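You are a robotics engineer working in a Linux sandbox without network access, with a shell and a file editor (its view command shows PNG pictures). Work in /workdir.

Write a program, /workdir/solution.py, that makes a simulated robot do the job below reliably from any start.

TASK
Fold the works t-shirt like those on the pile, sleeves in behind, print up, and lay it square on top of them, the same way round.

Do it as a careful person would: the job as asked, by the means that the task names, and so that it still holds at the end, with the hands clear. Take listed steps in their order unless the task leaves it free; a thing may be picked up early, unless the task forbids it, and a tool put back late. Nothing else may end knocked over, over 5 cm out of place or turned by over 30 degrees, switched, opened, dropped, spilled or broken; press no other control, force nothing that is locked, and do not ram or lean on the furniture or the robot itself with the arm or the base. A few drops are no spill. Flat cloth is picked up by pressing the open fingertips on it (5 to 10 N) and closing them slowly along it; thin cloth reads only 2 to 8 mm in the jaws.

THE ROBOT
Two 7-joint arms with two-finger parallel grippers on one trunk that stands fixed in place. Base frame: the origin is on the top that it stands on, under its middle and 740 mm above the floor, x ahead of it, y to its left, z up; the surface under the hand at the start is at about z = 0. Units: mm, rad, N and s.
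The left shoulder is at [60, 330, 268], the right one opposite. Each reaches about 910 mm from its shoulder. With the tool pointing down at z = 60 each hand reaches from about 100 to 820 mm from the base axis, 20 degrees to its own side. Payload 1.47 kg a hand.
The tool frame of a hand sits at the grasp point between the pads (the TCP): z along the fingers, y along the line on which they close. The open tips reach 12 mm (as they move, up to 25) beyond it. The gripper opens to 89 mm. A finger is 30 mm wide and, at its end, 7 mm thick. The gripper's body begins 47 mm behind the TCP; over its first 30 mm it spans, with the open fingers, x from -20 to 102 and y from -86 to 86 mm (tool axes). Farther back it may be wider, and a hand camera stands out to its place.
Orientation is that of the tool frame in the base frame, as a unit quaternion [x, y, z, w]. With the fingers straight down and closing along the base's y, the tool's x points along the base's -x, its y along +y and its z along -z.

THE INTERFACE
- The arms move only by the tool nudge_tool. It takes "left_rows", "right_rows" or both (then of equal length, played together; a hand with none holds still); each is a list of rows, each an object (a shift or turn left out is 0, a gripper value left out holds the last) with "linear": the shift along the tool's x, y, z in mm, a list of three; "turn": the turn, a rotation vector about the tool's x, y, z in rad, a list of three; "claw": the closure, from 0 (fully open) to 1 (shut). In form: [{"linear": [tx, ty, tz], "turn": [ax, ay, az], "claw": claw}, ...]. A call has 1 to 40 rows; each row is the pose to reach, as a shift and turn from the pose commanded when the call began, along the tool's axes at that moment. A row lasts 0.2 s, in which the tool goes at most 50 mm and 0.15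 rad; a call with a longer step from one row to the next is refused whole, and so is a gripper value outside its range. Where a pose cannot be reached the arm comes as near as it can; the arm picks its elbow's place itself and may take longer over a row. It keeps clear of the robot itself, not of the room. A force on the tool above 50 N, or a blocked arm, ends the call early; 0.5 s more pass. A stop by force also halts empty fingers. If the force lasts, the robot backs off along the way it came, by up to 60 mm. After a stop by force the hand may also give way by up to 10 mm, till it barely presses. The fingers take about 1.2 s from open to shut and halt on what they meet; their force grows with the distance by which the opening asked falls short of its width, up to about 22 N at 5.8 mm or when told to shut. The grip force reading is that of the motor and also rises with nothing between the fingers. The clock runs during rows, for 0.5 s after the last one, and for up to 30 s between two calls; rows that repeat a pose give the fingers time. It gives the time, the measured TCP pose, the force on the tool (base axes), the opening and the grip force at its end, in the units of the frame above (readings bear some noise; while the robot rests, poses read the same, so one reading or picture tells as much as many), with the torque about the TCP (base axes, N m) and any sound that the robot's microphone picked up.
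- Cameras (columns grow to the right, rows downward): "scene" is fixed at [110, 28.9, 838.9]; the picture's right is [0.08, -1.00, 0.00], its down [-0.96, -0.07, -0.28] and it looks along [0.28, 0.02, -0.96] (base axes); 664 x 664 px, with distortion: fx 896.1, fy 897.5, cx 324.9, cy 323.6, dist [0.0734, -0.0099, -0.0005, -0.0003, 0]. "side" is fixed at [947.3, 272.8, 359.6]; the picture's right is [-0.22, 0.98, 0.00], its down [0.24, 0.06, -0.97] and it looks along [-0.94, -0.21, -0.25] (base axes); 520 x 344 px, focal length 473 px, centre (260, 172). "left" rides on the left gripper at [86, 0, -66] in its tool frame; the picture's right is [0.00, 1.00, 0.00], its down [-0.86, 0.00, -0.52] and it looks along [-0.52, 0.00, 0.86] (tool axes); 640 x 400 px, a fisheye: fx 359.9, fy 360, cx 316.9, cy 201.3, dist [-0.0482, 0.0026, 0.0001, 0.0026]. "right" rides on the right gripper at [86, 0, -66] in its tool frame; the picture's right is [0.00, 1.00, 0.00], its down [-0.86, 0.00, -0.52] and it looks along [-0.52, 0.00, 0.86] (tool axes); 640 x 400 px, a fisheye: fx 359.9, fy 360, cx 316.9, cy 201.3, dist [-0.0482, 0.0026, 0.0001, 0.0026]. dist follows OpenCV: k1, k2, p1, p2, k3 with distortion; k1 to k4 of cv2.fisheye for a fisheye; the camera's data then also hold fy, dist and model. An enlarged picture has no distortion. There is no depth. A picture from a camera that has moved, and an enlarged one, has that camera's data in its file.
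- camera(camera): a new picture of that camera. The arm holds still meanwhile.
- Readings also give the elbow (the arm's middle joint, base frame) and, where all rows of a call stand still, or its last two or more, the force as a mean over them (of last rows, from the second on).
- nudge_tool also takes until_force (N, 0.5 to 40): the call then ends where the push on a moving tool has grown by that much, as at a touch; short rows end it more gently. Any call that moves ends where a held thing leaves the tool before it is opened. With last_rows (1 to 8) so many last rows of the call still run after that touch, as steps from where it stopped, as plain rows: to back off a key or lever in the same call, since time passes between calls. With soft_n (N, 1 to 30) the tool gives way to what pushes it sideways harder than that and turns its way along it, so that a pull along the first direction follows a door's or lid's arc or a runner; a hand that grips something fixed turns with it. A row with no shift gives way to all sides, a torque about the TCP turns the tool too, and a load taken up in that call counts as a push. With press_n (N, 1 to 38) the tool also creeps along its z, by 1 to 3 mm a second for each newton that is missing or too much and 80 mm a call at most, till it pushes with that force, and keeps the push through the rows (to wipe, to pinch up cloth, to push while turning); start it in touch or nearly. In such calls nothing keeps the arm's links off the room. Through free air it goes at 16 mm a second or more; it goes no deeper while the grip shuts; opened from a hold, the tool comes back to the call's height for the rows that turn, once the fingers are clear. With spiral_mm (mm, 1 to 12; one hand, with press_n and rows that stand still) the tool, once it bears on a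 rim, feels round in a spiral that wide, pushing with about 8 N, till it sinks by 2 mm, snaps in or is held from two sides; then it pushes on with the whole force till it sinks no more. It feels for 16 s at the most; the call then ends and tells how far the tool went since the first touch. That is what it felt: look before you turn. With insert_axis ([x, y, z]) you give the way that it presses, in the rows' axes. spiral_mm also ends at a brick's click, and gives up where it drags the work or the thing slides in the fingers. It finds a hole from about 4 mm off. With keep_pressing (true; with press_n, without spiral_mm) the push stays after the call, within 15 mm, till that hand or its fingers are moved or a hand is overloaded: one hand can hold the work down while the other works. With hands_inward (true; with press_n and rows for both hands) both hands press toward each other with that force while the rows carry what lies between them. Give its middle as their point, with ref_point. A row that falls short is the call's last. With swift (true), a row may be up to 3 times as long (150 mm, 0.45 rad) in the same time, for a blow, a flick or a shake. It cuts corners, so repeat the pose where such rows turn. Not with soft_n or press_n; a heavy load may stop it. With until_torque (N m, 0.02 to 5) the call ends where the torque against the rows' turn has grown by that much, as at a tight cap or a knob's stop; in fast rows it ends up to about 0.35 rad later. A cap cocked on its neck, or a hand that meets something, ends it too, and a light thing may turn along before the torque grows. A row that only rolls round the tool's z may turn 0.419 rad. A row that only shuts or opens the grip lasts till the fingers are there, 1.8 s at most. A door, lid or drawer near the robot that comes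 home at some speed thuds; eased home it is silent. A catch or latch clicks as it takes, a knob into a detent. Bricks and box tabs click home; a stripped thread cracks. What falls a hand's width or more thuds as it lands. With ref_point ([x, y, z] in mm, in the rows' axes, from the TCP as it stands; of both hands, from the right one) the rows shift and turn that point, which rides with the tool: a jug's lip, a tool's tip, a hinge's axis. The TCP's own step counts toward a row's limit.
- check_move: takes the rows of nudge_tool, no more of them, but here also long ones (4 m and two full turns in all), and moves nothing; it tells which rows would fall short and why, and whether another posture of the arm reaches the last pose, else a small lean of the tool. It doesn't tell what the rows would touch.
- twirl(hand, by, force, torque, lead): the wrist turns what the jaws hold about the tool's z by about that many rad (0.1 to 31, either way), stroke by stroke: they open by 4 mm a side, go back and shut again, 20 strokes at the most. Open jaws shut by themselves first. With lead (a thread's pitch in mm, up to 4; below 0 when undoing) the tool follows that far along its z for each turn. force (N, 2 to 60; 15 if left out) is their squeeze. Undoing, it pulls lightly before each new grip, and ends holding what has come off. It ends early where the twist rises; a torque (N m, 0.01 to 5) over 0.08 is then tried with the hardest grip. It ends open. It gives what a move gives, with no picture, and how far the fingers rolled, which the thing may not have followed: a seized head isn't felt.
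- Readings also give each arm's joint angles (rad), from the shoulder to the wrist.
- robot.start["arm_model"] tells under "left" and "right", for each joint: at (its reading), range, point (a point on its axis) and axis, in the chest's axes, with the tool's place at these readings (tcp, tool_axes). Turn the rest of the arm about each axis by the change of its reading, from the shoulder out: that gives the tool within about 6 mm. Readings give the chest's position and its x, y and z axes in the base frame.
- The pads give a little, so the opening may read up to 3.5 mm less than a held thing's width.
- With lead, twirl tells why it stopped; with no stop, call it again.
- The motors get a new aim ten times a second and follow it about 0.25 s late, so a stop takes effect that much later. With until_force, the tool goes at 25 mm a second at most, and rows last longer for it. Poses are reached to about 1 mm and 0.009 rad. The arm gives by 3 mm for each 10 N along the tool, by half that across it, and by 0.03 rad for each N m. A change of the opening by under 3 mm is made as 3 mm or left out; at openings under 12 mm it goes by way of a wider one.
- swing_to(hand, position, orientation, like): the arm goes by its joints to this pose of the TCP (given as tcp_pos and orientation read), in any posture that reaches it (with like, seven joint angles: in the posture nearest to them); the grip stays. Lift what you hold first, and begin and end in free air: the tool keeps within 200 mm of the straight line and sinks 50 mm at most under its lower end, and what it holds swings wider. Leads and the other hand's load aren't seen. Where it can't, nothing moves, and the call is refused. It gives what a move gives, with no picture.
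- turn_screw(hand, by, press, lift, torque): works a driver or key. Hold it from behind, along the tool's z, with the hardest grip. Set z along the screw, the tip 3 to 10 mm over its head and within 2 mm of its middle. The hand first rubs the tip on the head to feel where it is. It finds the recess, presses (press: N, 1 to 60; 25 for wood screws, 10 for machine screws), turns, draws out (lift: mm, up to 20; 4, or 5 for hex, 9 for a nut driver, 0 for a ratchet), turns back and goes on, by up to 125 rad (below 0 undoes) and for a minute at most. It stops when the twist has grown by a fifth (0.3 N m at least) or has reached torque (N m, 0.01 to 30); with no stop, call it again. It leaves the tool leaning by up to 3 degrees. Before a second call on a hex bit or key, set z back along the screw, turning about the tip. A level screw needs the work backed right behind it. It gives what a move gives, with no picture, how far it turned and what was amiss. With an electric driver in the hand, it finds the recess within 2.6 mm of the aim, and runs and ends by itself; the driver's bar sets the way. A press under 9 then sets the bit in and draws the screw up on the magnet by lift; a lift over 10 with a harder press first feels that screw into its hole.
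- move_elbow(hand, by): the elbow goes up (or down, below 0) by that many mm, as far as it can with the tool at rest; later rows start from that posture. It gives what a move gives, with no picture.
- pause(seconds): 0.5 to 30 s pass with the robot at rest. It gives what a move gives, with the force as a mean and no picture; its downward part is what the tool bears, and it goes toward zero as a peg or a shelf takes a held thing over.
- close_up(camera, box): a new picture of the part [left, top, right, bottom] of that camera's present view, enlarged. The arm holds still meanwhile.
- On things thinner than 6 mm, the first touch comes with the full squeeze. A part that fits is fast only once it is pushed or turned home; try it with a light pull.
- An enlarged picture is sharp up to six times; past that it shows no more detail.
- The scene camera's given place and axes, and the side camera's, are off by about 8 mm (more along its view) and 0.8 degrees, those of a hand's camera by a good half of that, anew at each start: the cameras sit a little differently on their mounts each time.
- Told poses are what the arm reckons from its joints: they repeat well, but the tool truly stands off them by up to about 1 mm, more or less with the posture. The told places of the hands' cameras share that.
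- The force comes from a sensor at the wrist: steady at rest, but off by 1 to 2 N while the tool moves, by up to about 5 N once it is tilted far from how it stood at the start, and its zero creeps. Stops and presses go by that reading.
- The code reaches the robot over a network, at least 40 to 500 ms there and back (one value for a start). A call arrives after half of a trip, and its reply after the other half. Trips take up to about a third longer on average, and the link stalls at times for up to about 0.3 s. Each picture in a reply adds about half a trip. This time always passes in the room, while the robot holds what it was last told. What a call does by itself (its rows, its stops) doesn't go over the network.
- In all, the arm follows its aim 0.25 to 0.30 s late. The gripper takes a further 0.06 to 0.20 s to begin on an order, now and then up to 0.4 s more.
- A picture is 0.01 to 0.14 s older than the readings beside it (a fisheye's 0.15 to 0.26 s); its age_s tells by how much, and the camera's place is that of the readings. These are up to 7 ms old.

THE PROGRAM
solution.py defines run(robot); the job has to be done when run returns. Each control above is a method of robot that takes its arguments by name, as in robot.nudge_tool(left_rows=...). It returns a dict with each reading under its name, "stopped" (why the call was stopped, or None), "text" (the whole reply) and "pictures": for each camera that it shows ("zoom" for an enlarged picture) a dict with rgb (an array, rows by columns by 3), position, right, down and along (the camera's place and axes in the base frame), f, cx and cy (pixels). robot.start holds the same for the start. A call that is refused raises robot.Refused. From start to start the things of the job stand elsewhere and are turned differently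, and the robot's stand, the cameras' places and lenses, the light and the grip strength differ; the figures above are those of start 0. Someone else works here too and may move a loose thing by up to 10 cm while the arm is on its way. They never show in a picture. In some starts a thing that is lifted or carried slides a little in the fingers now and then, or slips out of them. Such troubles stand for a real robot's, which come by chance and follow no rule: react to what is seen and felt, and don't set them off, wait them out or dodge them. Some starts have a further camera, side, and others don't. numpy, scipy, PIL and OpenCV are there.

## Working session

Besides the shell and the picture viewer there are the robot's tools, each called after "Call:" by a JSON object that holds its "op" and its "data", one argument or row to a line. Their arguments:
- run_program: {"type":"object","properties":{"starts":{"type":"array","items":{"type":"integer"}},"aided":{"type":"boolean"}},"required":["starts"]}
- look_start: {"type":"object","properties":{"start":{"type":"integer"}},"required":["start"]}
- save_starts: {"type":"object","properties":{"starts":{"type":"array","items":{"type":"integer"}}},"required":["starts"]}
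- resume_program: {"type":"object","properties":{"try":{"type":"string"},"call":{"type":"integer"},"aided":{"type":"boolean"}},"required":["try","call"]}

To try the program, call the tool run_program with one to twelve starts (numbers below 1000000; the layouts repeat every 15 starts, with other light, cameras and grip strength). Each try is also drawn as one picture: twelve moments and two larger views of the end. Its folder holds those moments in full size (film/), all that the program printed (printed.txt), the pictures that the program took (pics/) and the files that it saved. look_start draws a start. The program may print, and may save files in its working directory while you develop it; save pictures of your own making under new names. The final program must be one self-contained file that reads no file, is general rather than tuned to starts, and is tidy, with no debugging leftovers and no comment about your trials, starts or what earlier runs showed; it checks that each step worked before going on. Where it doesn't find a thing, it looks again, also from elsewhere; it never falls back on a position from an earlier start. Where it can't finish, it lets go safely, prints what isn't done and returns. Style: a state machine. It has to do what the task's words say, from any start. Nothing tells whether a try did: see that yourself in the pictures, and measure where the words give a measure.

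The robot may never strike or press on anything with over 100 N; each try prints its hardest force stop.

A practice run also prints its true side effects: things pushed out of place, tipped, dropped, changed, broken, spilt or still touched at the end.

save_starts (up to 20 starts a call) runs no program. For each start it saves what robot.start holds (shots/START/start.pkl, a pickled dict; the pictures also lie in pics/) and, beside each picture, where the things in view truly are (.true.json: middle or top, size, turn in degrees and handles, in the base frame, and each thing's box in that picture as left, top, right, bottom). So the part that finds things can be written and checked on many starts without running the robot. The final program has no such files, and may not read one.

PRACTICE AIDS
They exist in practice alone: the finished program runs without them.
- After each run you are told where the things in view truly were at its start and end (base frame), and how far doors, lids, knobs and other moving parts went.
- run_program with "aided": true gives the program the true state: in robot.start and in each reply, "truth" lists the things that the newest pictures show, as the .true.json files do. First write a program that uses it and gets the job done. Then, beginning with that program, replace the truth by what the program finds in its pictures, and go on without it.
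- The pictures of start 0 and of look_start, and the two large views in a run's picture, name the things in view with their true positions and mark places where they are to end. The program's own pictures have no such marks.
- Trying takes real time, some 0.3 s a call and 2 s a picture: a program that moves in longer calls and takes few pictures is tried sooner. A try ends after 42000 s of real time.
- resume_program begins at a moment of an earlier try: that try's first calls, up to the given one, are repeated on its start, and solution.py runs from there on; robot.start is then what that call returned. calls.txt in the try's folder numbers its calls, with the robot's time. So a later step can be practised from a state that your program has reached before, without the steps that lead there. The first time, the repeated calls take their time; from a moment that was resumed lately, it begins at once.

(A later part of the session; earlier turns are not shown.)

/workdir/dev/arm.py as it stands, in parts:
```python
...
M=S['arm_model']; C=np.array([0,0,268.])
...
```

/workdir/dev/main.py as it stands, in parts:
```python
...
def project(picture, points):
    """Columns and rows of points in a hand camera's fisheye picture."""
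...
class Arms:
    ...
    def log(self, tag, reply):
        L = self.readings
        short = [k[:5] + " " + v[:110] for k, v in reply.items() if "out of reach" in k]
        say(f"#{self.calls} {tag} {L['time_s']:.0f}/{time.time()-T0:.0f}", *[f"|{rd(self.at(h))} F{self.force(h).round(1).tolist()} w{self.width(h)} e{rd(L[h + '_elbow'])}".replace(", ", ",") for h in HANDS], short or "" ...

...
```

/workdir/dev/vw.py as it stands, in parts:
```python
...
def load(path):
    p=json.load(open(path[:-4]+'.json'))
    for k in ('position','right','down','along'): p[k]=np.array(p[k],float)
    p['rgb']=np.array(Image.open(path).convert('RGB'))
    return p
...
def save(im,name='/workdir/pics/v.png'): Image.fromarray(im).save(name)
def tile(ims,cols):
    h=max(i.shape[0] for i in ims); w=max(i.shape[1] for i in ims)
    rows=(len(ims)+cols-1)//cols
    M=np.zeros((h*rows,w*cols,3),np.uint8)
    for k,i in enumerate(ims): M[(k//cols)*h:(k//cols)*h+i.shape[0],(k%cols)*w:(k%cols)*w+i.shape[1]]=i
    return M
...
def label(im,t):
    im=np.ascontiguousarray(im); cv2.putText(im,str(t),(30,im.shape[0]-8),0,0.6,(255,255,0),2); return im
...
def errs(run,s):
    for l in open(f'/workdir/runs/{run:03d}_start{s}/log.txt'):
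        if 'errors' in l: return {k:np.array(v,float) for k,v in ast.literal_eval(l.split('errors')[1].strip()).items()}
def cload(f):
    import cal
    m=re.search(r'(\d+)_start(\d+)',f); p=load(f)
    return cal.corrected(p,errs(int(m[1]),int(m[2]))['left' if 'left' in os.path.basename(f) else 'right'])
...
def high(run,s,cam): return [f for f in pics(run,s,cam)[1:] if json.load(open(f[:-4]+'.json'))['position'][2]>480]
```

View /workdir/pics/v.png

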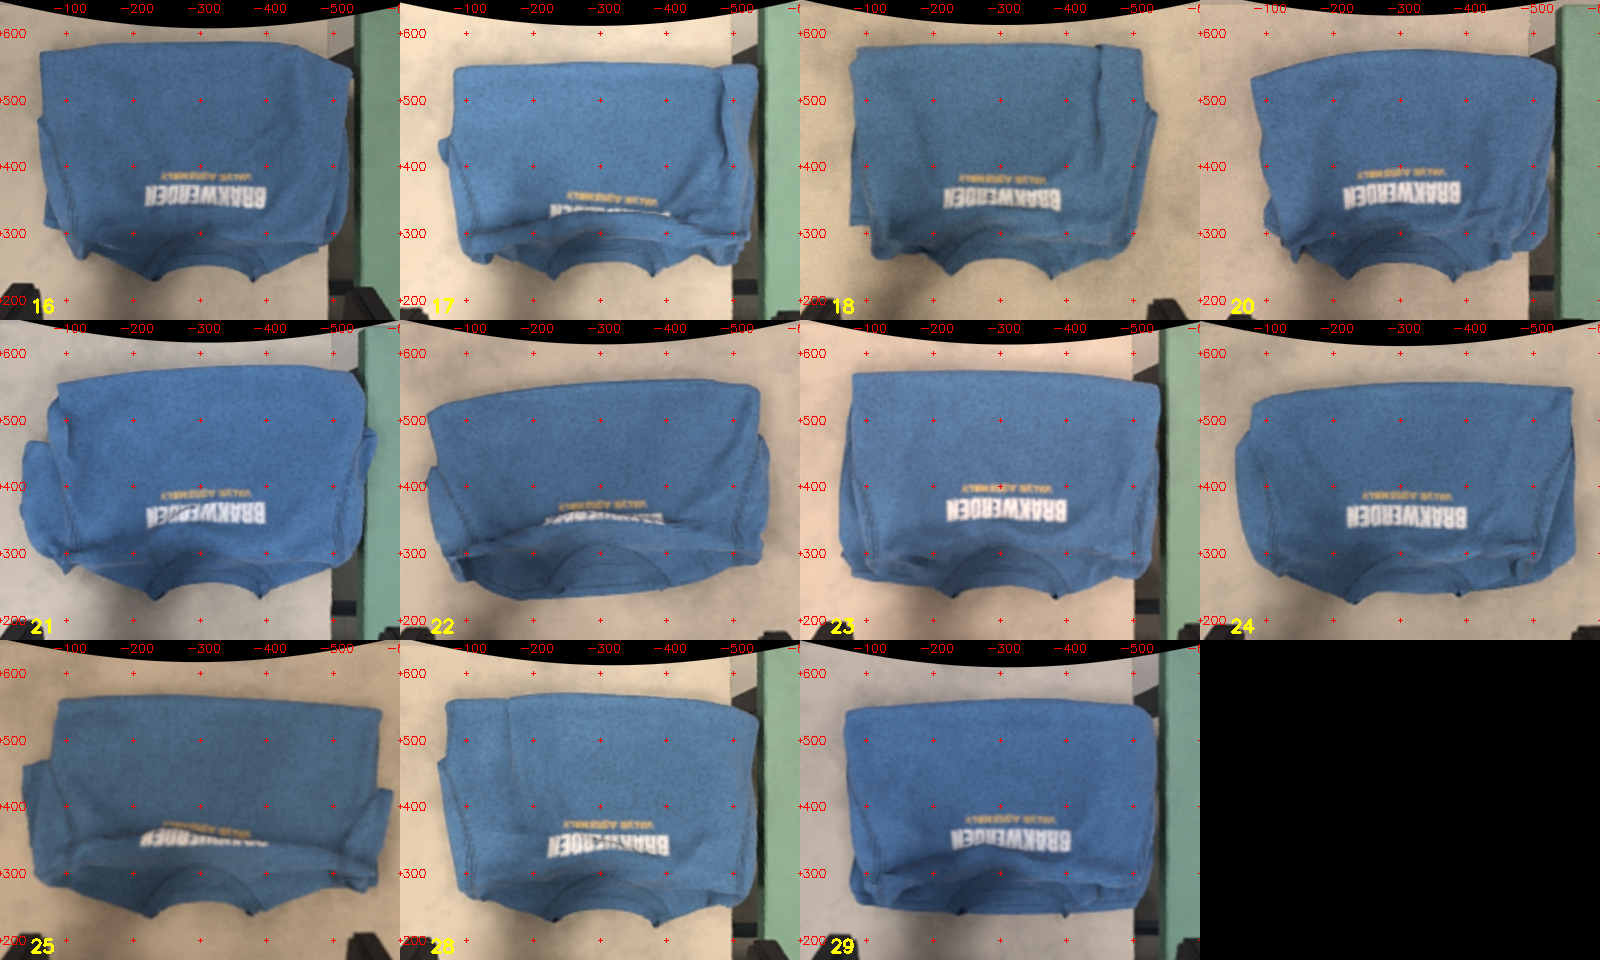

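```bash
cd /workdir/dev; cat > pk.py <<'E'
"""./py pk.py RUN [index]: packets in the pile's frame (white box = pile 352x277)"""
from vw import *
import os; os.chdir('/tmp')
run=int(sys.argv[1]); idx=int(sys.argv[2]) if len(sys.argv)>2 else -2
S=sorted(int(f.split('start')[1]) for f in glob.glob(f'/workdir/runs/{run:03d}_start*'))
ims=[]
for s in S:
    L=open(f'/workdir/runs/{run:03d}_start{s}/log.txt').read().split('\n')
    P=[l for l in L if l.startswith('packet')]
    if len(P)<-idx: continue
    i=L.index(P[idx]); T=[l for l in L[:i] if 'tpile' in l and ', 29]' in l]
    if T: x,y,_,t=map(float,re.findall(r'-?[\d.]+',T[-1])); t-=90
    else: x,y,t=map(float,re.findall(r'-?[\d.]+',[l for l in L[:i] if l.startswith('pile')][-1])[:3]); x-=4
    p=cload(high(run,s,'left')[idx]); a=np.array([np.cos(np.radians(t)),np.sin(np.radians(t))]); b=np.array([-a[1],a[0]])
    V,U=np.meshgrid(np.arange(225,-225,-1.),np.arange(200,-200,-1.),indexing='ij')
    X=np.dstack([x+V*a[0]+U*b[0],y+V*a[1]+U*b[1],np.full(V.shape,56.)])
    import main as M
    im=cv2.remap(p['rgb'],*M.project(p,X),cv2.INTER_LINEAR)
    for k in (0,25):
        for r in (225-186-k,225+186+k): im[r,200-143:200+143:4 if k else 2]=(255,255,0) if not k else (255,0,0)
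        for c in (200-143-k,200+143+k): im[225-186:225+186:4 if k else 2,c]=(255,255,0) if not k else (255,0,0)
    ims.append(label(im,s)); tr=[l for l in L[:i] if 'truth' in l]
    print(s,P[idx][7:],'top',tr[-1].split()[3] if tr else '')
save(tile(ims,4))
E
./py pk.py 19
```

```text
16 Box([398, 135] -1.8 [368, 279]) print Box([346, 125] -2.0 [33, 180]) [-41, -7] top 80
17 Box([403, 131] -2.1 [351, 294]) print Box([355, 111] -7.5 [27, 186]) [-38, -20] top 101
18 Box([405, 124] -3.4 [370, 270]) print Box([351, 116] -3.8 [34, 177]) [-45, -10] top 88
20 Box([405, 138] -2.4 [359, 289]) print Box([364, 129] -1.2 [35, 174]) [-33, -3] top 91
21 Box([401, 146] -3.5 [366, 276]) print Box([361, 144] -3.6 [37, 181]) [-37, -1] top 79
22 Box([414, 127] 5.3 [344, 291]) print Box([381, 116] 2.3 [33, 180]) [-29, -11] top 90
23 Box([388, 132] -1.3 [347, 282]) print Box([357, 131] 0.5 [37, 179]) [-28, -1] top 85
24 Box([403, 125] -3.4 [347, 277]) print Box([367, 117] -3.6 [34, 178]) [-28, -12] top 86
25 Box([408, 138] -2.5 [358, 275]) print Box([357, 128] -4.7 [34, 187]) [-37, -11] top 86
28 Box([400, 135] -2.7 [364, 283]) print Box([352, 128] -2.8 [36, 184]) [-37, -5] top 87
29 Box([442, 135] 6.2 [395, 287]) print Box([391, 126] 10.2 [35, 176]) [-22, -3] top 93
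```

View /workdir/pics/v.png

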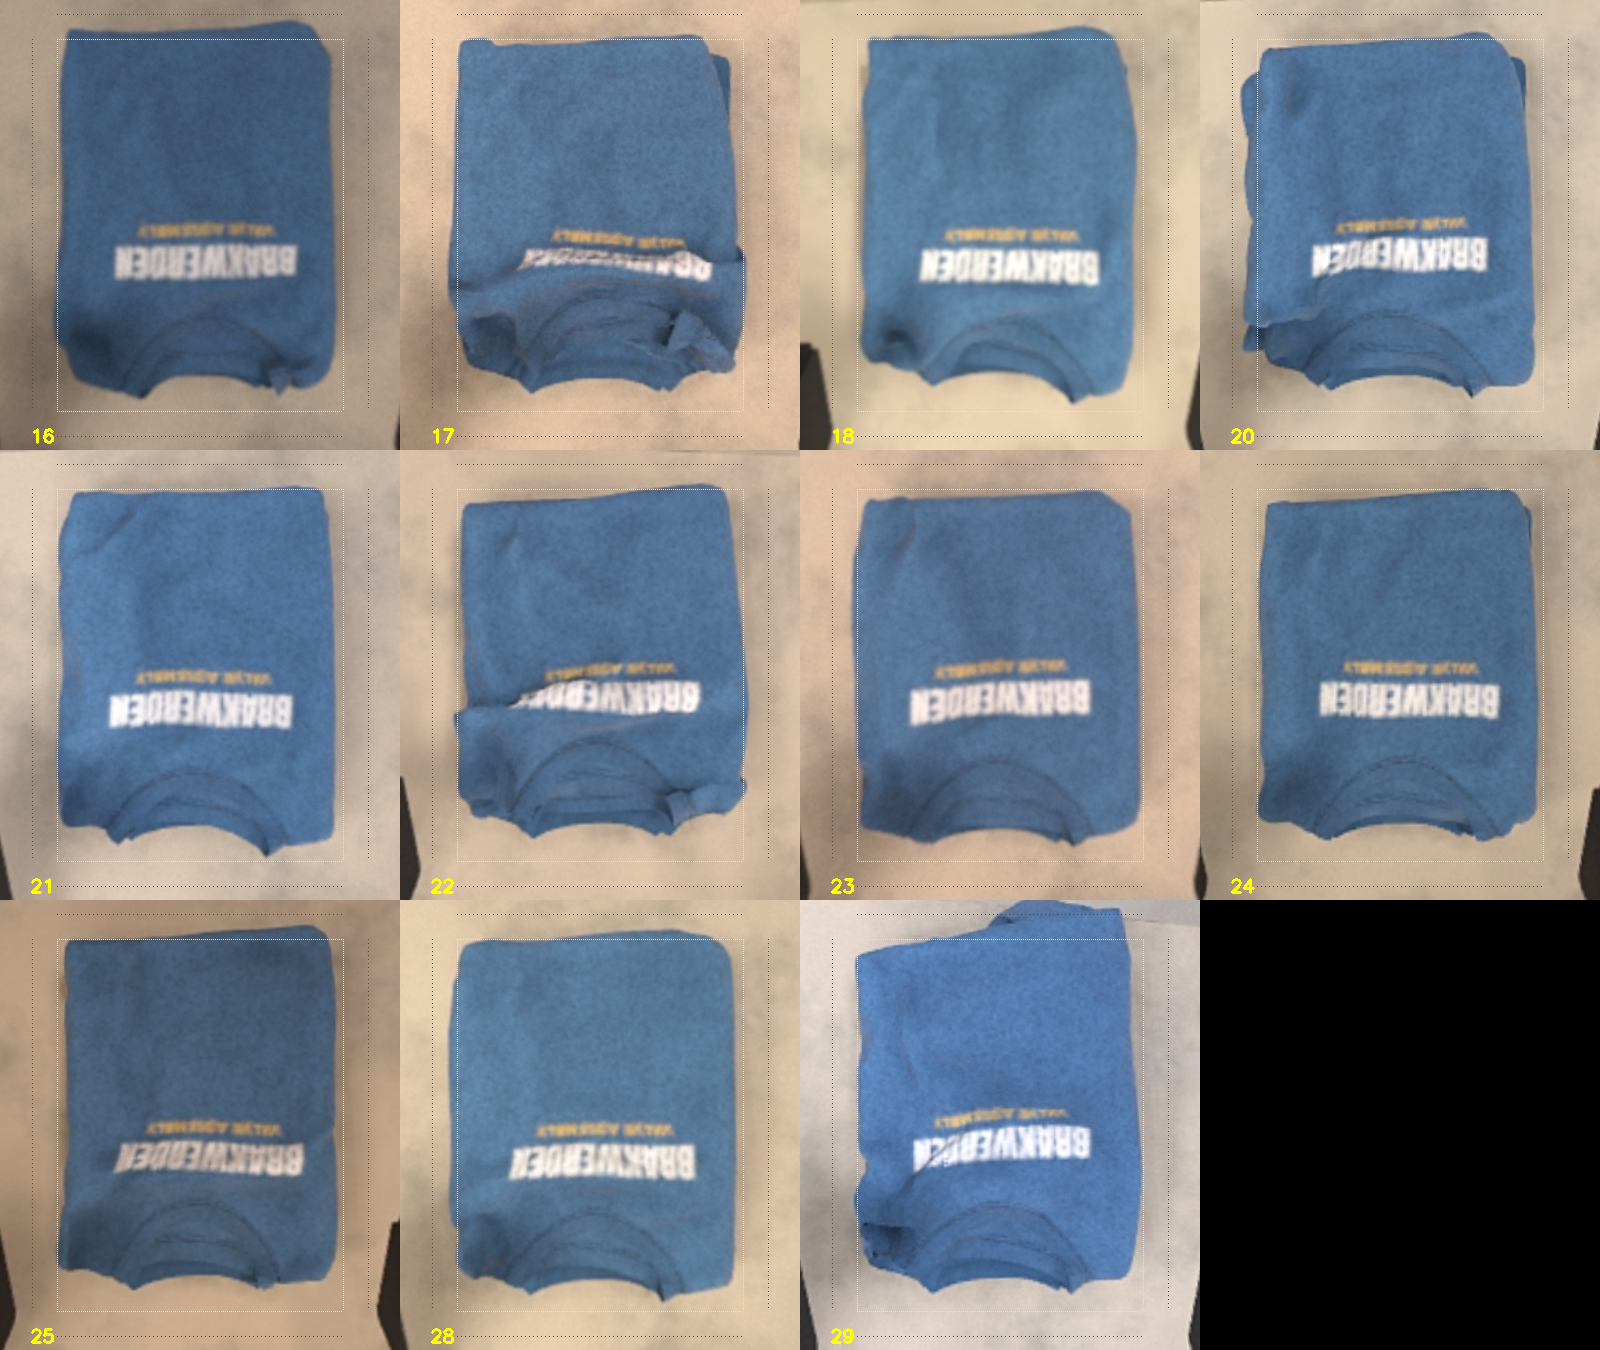

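```bash
cd /workdir/dev; python3 - <<'E'
import json,glob
for f in sorted(glob.glob('/workdir/shots/3/pics/*.true.json'))[:4]:
    for t in json.load(open(f))['things']: print(f[-22:],json.dumps(t)[:600])
E
cat > /tmp/a.py <<'E'
import re
for s in [16,17,18,20,21,22,23,24,25,28,29]:
    L=open(f'/workdir/runs/019_start{s}/log.txt').read().split('\n')
    def sec(n): 
        i=L.index('== '+n); j=[k for k,l in enumerate(L) if k>i and l.startswith('==')]+[len(L)]; return L[i+1:j[0]]
    w=lambda l:re.findall(r' w([\d.]+)',l)
    last=lambda n:[l for l in sec(n) if l.startswith('#')][-1]
    tr=[l for l in sec('measure_half')+sec('fold_across')[::-1] if 'truth' in l][0].split()
    print(s,'G1',w(last('take_shoulders')),'G2',w(last('take_side')),[w(l) for l in sec('lay_on_pile') if l.startswith('#')][2],'hem',tr[1][:30],sec('take_side')[0][11:].replace('np.float64','')[:0],[re.findall(r'\|\[\d+,-?\d+,(\d+).*?(F\S+)',l)[0] for l in sec('return_pile') if 'nudge' in l][1], [l for l in sec('fetch_pile') if l.startswith(('goal','pile'))])
E
./py /tmp/a.py
```

```text
ics/000_left.true.json {"name": "blue works t-shirt", "centre": [308.0, -146.0, 12.0], "corners": [[174.0, -396.0, 15.0], [613.0, -341.0, 10.0], [528.0, 81.0, 2.0], [139.0, 154.0, 7.0]], "top_z": 56.0, "own_corners": [[613.0, -341.0, 10.0], [528.0, 81.0, 2.0], [139.0, 154.0, 7.0], [194.0, -372.0, 40.0]], "lies_open": 0.56, "neck": [159.0, -143.0, 2.0], "box": [-71, -180, 478, 191]}
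ics/000_left.true.json {"name": "folded works t-shirt", "centre": [366.0, 401.0, 29.0], "size": [286.0, 372.0, 20.0], "yaw": 98.0, "tilt": 0, "foot_top_z": [20.0, 39.0], "box": [441, -173, 704, 167]}
cs/000_right.true.json {"name": "blue works t-shirt", "centre": [308.0, -146.0, 12.0], "corners": [[174.0, -396.0, 15.0], [613.0, -341.0, 10.0], [528.0, 81.0, 2.0], [139.0, 154.0, 7.0]], "top_z": 56.0, "own_corners": [[613.0, -341.0, 10.0], [528.0, 81.0, 2.0], [139.0, 154.0, 7.0], [194.0, -372.0, 40.0]], "lies_open": 0.56, "neck": [159.0, -143.0, 2.0], "box": [190, -111, 664, 257]}
cs/000_right.true.json {"name": "folded works t-shirt", "centre": [366.0, 401.0, 29.0], "size": [286.0, 372.0, 20.0], "yaw": 98.0, "tilt": 0, "foot_top_z": [20.0, 39.0], "box": [592, 1, 704, 225]}
cs/000_scene.true.json {"name": "blue works t-shirt", "centre": [308.0, -146.0, 12.0], "corners": [[174.0, -396.0, 15.0], [613.0, -341.0, 10.0], [528.0, 81.0, 2.0], [139.0, 154.0, 7.0]], "top_z": 56.0, "own_corners": [[613.0, -341.0, 10.0], [528.0, 81.0, 2.0], [139.0, 154.0, 7.0], [194.0, -372.0, 40.0]], "lies_open": 0.56, "neck": [159.0, -143.0, 2.0], "box": [10, 299, 557, 669]}
cs/000_scene.true.json {"name": "folded works t-shirt", "centre": [366.0, 401.0, 29.0], "size": [286.0, 372.0, 20.0], "yaw": 98.0, "tilt": 0, "foot_top_z": [20.0, 39.0], "box": [654, 389, 668, 452]}
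ics/000_side.true.json {"name": "blue works t-shirt", "centre": [308.0, -146.0, 12.0], "corners": [[174.0, -396.0, 15.0], [613.0, -341.0, 10.0], [528.0, 81.0, 2.0], [139.0, 154.0, 7.0]], "top_z": 56.0, "own_corners": [[613.0, -341.0, 10.0], [528.0, 81.0, 2.0], [139.0, 154.0, 7.0], [194.0, -372.0, 40.0]], "lies_open": 0.56, "neck": [159.0, -143.0, 2.0], "box": [1, 218, 387, 344]}
ics/000_side.true.json {"name": "folded works t-shirt", "centre": [366.0, 401.0, 29.0], "size": [286.0, 372.0, 20.0], "yaw": 98.0, "tilt": 0, "foot_top_z": [20.0, 39.0], "box": [295, 183, 458, 232]}
16 G1 ['6.3', '4.4'] G2 ['6.3', '6.3'] ['6.3', '5.2'] hem [[339,-506,-12],[324,-81,2],[3  ('14', 'F[0.3,-1.7,0.1]') ['goal [395, 130] -6 15', 'pile Box([387, 130] -2.4 [351, 280])']
17 G1 ['3.7', '4.3'] G2 ['7.8', '6.8'] ['7.1', '6.5'] hem [[346,-492,-44],[292,-132,1],[  ('18', 'F[0.1,-0.1,-0.2]') ['goal [395, 130] -6 8', 'pile Box([394, 129] -2.6 [355, 283])']
18 G1 ['5.2', '3.6'] G2 ['7.2', '6.8'] ['6.8', '6.0'] hem [[371,-411,5],[310,-72,2],[389  ('14', 'F[0.0,-1.9,0.9]') ['goal [395, 130] -6 5', 'pile Box([396, 124] -2.7 [344, 276])']
20 G1 ['4.4', '4.0'] G2 ['8.4', '7.6'] ['8.0', '7.2'] hem [[304,-505,-5],[296,-117,7],[4  ('25', 'F[1.0,-10.1,19.2]') ['goal [395, 130] -6 7', 'pile Box([397, 131] -1.8 [352, 280])']
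21 G1 ['3.1', '4.0'] G2 ['6.8', '6.8'] ['6.5', '5.9'] hem [[345,-496,-41],[302,-96,6],[3  ('17', 'F[-0.3,-1.5,-0.1]') ['goal [395, 146] -6 6', 'pile Box([398, 144] -2.4 [353, 282])']
22 G1 ['5.4', '4.4'] G2 ['7.1', '7.1'] ['6.8', '6.5'] hem [[316,-517,1],[282,-93,8],[333  ('17', 'F[0.1,-0.3,-0.2]') ['goal [395, 130] -1 -11', 'pile Box([409, 128] 2.7 [350, 281])']
23 G1 ['3.1', '5.2'] G2 ['8.0', '6.7'] ['7.1', '6.3'] hem [[315,-509,-3],[301,-63,2],[42  ('14', 'F[-1.1,-1.4,1.2]') ['goal [395, 130] -6 15', 'pile Box([384, 131] -2.6 [353, 281])']
24 G1 ['3.6', '3.6'] G2 ['6.8', '7.6'] ['6.4', '6.8'] hem [[322,-526,2],[313,-133,1],[39  ('17', 'F[0.6,-1.6,-0.6]') ['goal [395, 130] -6 11', 'pile Box([396, 127] -2.0 [350, 280])']
25 G1 ['4.8', '4.0'] G2 ['7.6', '7.1'] ['7.1', '6.7'] hem [[278,-554,4],[299,-112,6],[34  ('17', 'F[0.4,-2.0,-0.2]') ['goal [395, 140] -6 13', 'pile Box([394, 137] -2.4 [348, 278])']
28 G1 ['4.4', '4.4'] G2 ['8.4', '7.3'] ['7.7', '6.4'] hem [[299,-512,-8],[316,-122,2],[4  ('17', 'F[0.4,-0.8,0.2]') ['goal [395, 130] -6 13', 'pile Box([389, 132] -2.2 [354, 282])']
29 G1 ['3.7', '3.7'] G2 ['7.8', '6.3'] ['6.7', '5.9'] hem [[289,-502,-28],[273,-85,4],[4  ('19', 'F[0.2,-1.6,0.4]') ['goal [395, 130] 3 -10', 'pile Box([412, 131] 7.1 [357, 286])']
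```

```bash
cd /workdir/dev; grep -A9 "== take_sh" ../runs/018_start0/log.txt | grep -v truth | cut -c1-260; for s in 17 28 22 18; do grep -A10 "== take_sh" ../runs/019_start$s/log.txt | grep -v truth | tail -2| cut -c1-260 | head -1; done; cat ../runs/019_start15/calls.txt | sed -n 13,17p | cut -c1-200; python3 - <<'E'
import arm, numpy as np
print(np.round(arm.M['left']['range'],2).tolist()); print(np.round(arm.M['left']['point']).tolist(), np.round(arm.M['left']['at'],2))
E
./py pk.py 19 -1
```

```text
== take_shoulders
grips [198, 450] 0 [154, 316] [154, -40]
#13 swing 20/67 |[279,316,210,180,-33,0] F[-1.2,-0.4,0.5] w88.9 e[17,328,563] |[380,-220,430,-180,14,0] F[0.0,-0.2,0.3] w88.9 e[-54,-378,539]   
#14 swing 22/72 |[280,316,210,180,-33,0] F[-1.1,-0.1,0.1] w88.9 e[18,328,563] |[280,-100,210,-180,-22,0] F[-0.8,0.8,-0.8] w88.9 e[31,-322,564]   
#15 nudge 23/76 |[175,316,128,180,-35,0] F[-1.3,-0.1,0.6] w49.9 e[-55,329,542] |[173,-40,128,-180,-22,0] F[-0.9,0.9,-0.8] w49.9 e[23,-320,563]   
#16 nudge 24/78 |[175,317,74,180,-34,0] F[-1.2,-0.2,0.6] w49.9 e[-12,328,557] |[173,-41,73,-180,-22,0] F[-0.8,0.7,-0.6] w49.9 e[62,-298,564]   
#19 nudge 26/104 |[176,316,35,180,-33,0] F[-1.1,-0.3,0.6] w49.9 e[39,327,565] |[173,-40,35,-180,-22,0] F[-1.0,0.8,-0.4] w49.9 e[100,-279,558]   
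#20 nudge 29/346 |[172,316,31,180,-33,0] F[-1.7,0.3,8.5] w3.9 e[42,327,565] |[171,-39,31,-180,-22,0] F[-1.3,0.5,8.1] w5.1 e[103,-277,558]   
== fold_across
   tpile [295, 606, 9] 96.0
   tpile [312, 591, 9] 82.0
== fold_across
== fold_across
13 20.7 s swing_to
14 22.0 s swing_to
15 24.3 s nudge_tool
16 26.3 s nudge_tool
17 26.5 s camera
[[-3.05, 3.05], [-2.02, 2.06], [-3.05, 3.05], [-0.05, 3.16], [-3.05, 3.05], [-1.66, 3.11], [-3.05, 3.05]]
[[60.0, 330.0, 0.0], [60.0, 330.0, 0.0], [-65.0, 510.0, 194.0], [-25.0, 502.0, 228.0], [280.0, 350.0, 313.0], [280.0, 350.0, 313.0], [344.0, 310.0, 216.0]] [ 0.96 -0.85 -0.56  2.29 -0.41  1.61 -2.59]
16 Box([382, 614] -13.2 [369, 280]) print Box([329, 613] -13.5 [34, 181]) [-26, -3] top 79
17 Box([320, 619] 12.0 [351, 294]) print Box([279, 588] 6.5 [26, 187]) [-38, -21] top 101
18 Box([366, 410] 6.8 [352, 273]) print Box([321, 391] 7.3 [34, 178]) [-49, -5] top 88
20 Box([382, 628] -2.6 [360, 309]) print Box([341, 627] -1.3 [35, 174]) [-23, -4] top 91
21 Box([396, 640] -4.0 [366, 276]) print Box([356, 639] -4.2 [38, 182]) [-37, -2] top 79
22 Box([405, 436] 21.3 [344, 292]) print Box([375, 416] 19.1 [32, 182]) [-40, -9] top 90
23 Box([379, 621] -13.5 [349, 283]) print Box([348, 626] -12.1 [37, 181]) [-16, 0] top 85
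24 Box([350, 472] 2.8 [349, 278]) print Box([315, 459] 2.7 [34, 178]) [-29, -9] top 86
25 Box([381, 482] -8.3 [358, 276]) print Box([330, 476] -10.1 [33, 188]) [-31, -11] top 86
28 Box([348, 585] -2.8 [366, 283]) print Box([302, 578] -3.2 [36, 183]) [-27, -5] top 87
29 Box([392, 651] 21.9 [398, 288]) print Box([344, 627] 26.5 [36, 176]) [-38, -4] top 93
```

View /workdir/pics/v.png

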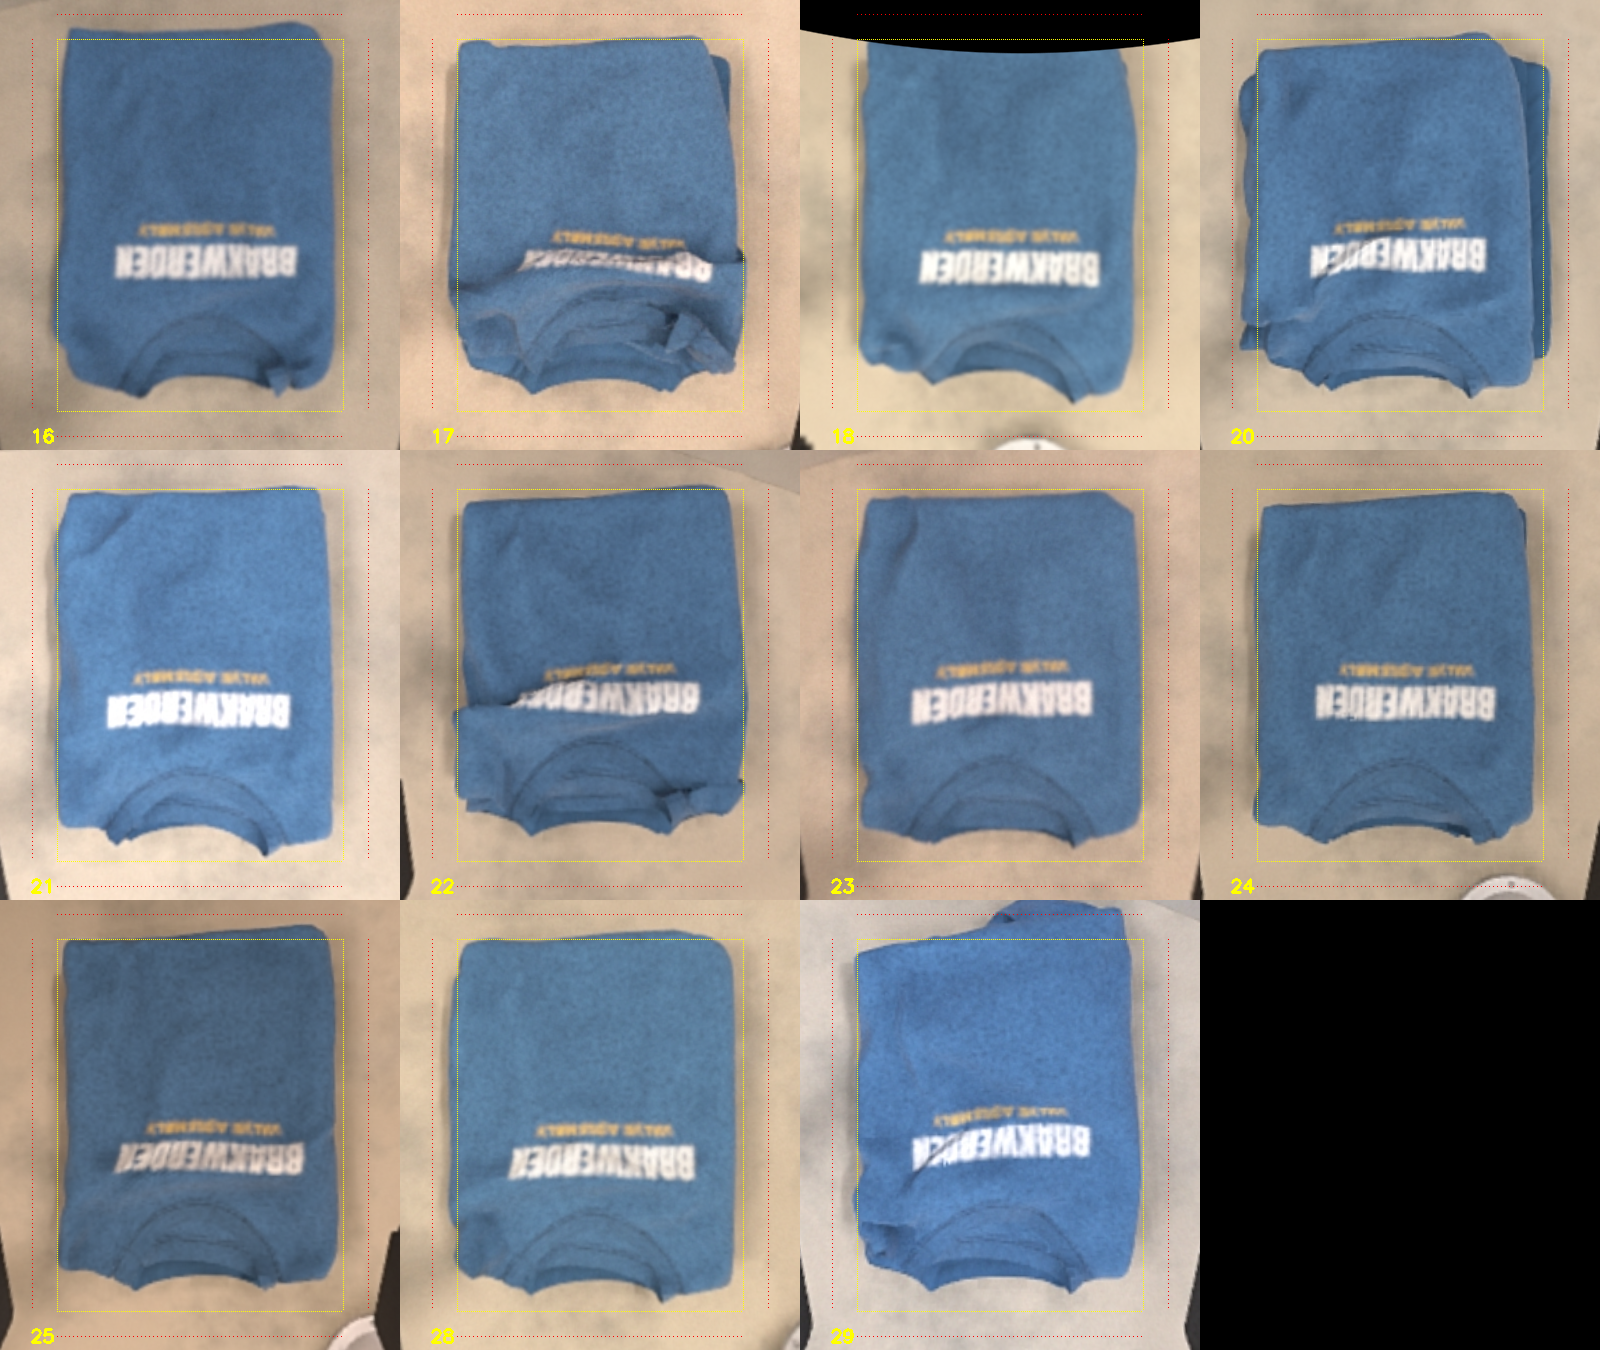

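```bash
cd /workdir; grep -n "check_move" dev/*.py | cut -c1-200 | head; grep -l check_move runs/*/calls.txt | head -3; f=$(grep -l check_move runs/*/calls.txt | head -1); grep -iE "check|reach" $(dirname $f)/printed.txt | head -8 | cut -c1-500; for s in 18 22 24 25 16 17; do grep -m1 "^pile" runs/019_start$s/log.txt | cut -c1-40;  grep -B1 -m1 "^pile" runs/019_start$s/log.txt | head -1 | cut -c1-60; done
```

```text
dev/e1.py:10:    print(robot.check_move(left_rows=b.rows("left", [([400, 750, 600], tool(0, -31), None)]))["text"])
dev/e3.py:9:        rep = robot.check_move(**{h + "_rows": b.rows(h, [(p, R, None)])})
dev/e6.py:8:    return b.r.check_move(**{h + "_rows": rows})["text"].replace("\n", " ")[:210]
dev/fake.py:38:    def check_move(s,**k): return dict(s.cur,text='every row is in reach')
runs/003_start0/calls.txt
runs/005_start1/calls.txt
runs/008_start0/calls.txt
left hand out of reach, approached as far as the arm can: row 8 (row 8: the arm would meet the robot's body; short by 34.0 mm and 0.052 rad)
right hand out of reach, approached as far as the arm can: row 8 (row 8: the arm is stretched; short by 23.0 mm and 0.035 rad)
dict_keys(['stopped', 'text', 'time_s', 'left_tcp_pos', 'left_orientation', 'left_wrist_force', 'left_torque', 'left_grip_width', 'left_grip_force', 'left_joint angles', 'left_elbow', 'left hand out of reach, approached as far as the arm can', 'right_tcp_pos', 'right_orientation', 'right_wrist_force', 'right_torque', 'right_grip_width', 'right_grip_force', 'right_joint angles', 'right_elbow', 'right hand out of reach, approached as far as the arm can', "left joints allow a turn about the tool's 
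left hand would fall short: row 1 (row 1: joint 7 at its end (1 is at the shoulder); short by 246.0 mm and 0.157 rad; no clear posture reaches the last pose from here)
pile Box([369, 403] 7.1 [347, 277]) erro
#11 swing 19/60 |[367,402,430,185,9,-1] F[-0.2,0.1,0.0] w88.
pile Box([411, 436] 17.5 [350, 283]) err
#11 swing 20/58 |[405,437,430,196,17,5] F[0.1,-0.4,0.1] w88.
pile Box([344, 469] 1.9 [351, 281]) erro
#11 swing 19/56 |[346,476,430,181,21,0] F[0.0,0.0,0.1] w88.8
pile Box([363, 482] -9.9 [350, 281]) err
#11 swing 23/69 |[360,479,430,169,22,-4] F[0.0,-0.2,-0.2] w8
pile Box([355, 610] -14.6 [351, 283]) er
#11 swing 19/56 |[350,609,430,164,21,-6] F[-0.1,-0.2,-0.1] w
pile Box([313, 615] 10.0 [356, 285]) err
#11 swing 19/52 |[314,612,430,188,22,3] F[0.5,-0.4,0.3] w88.
```

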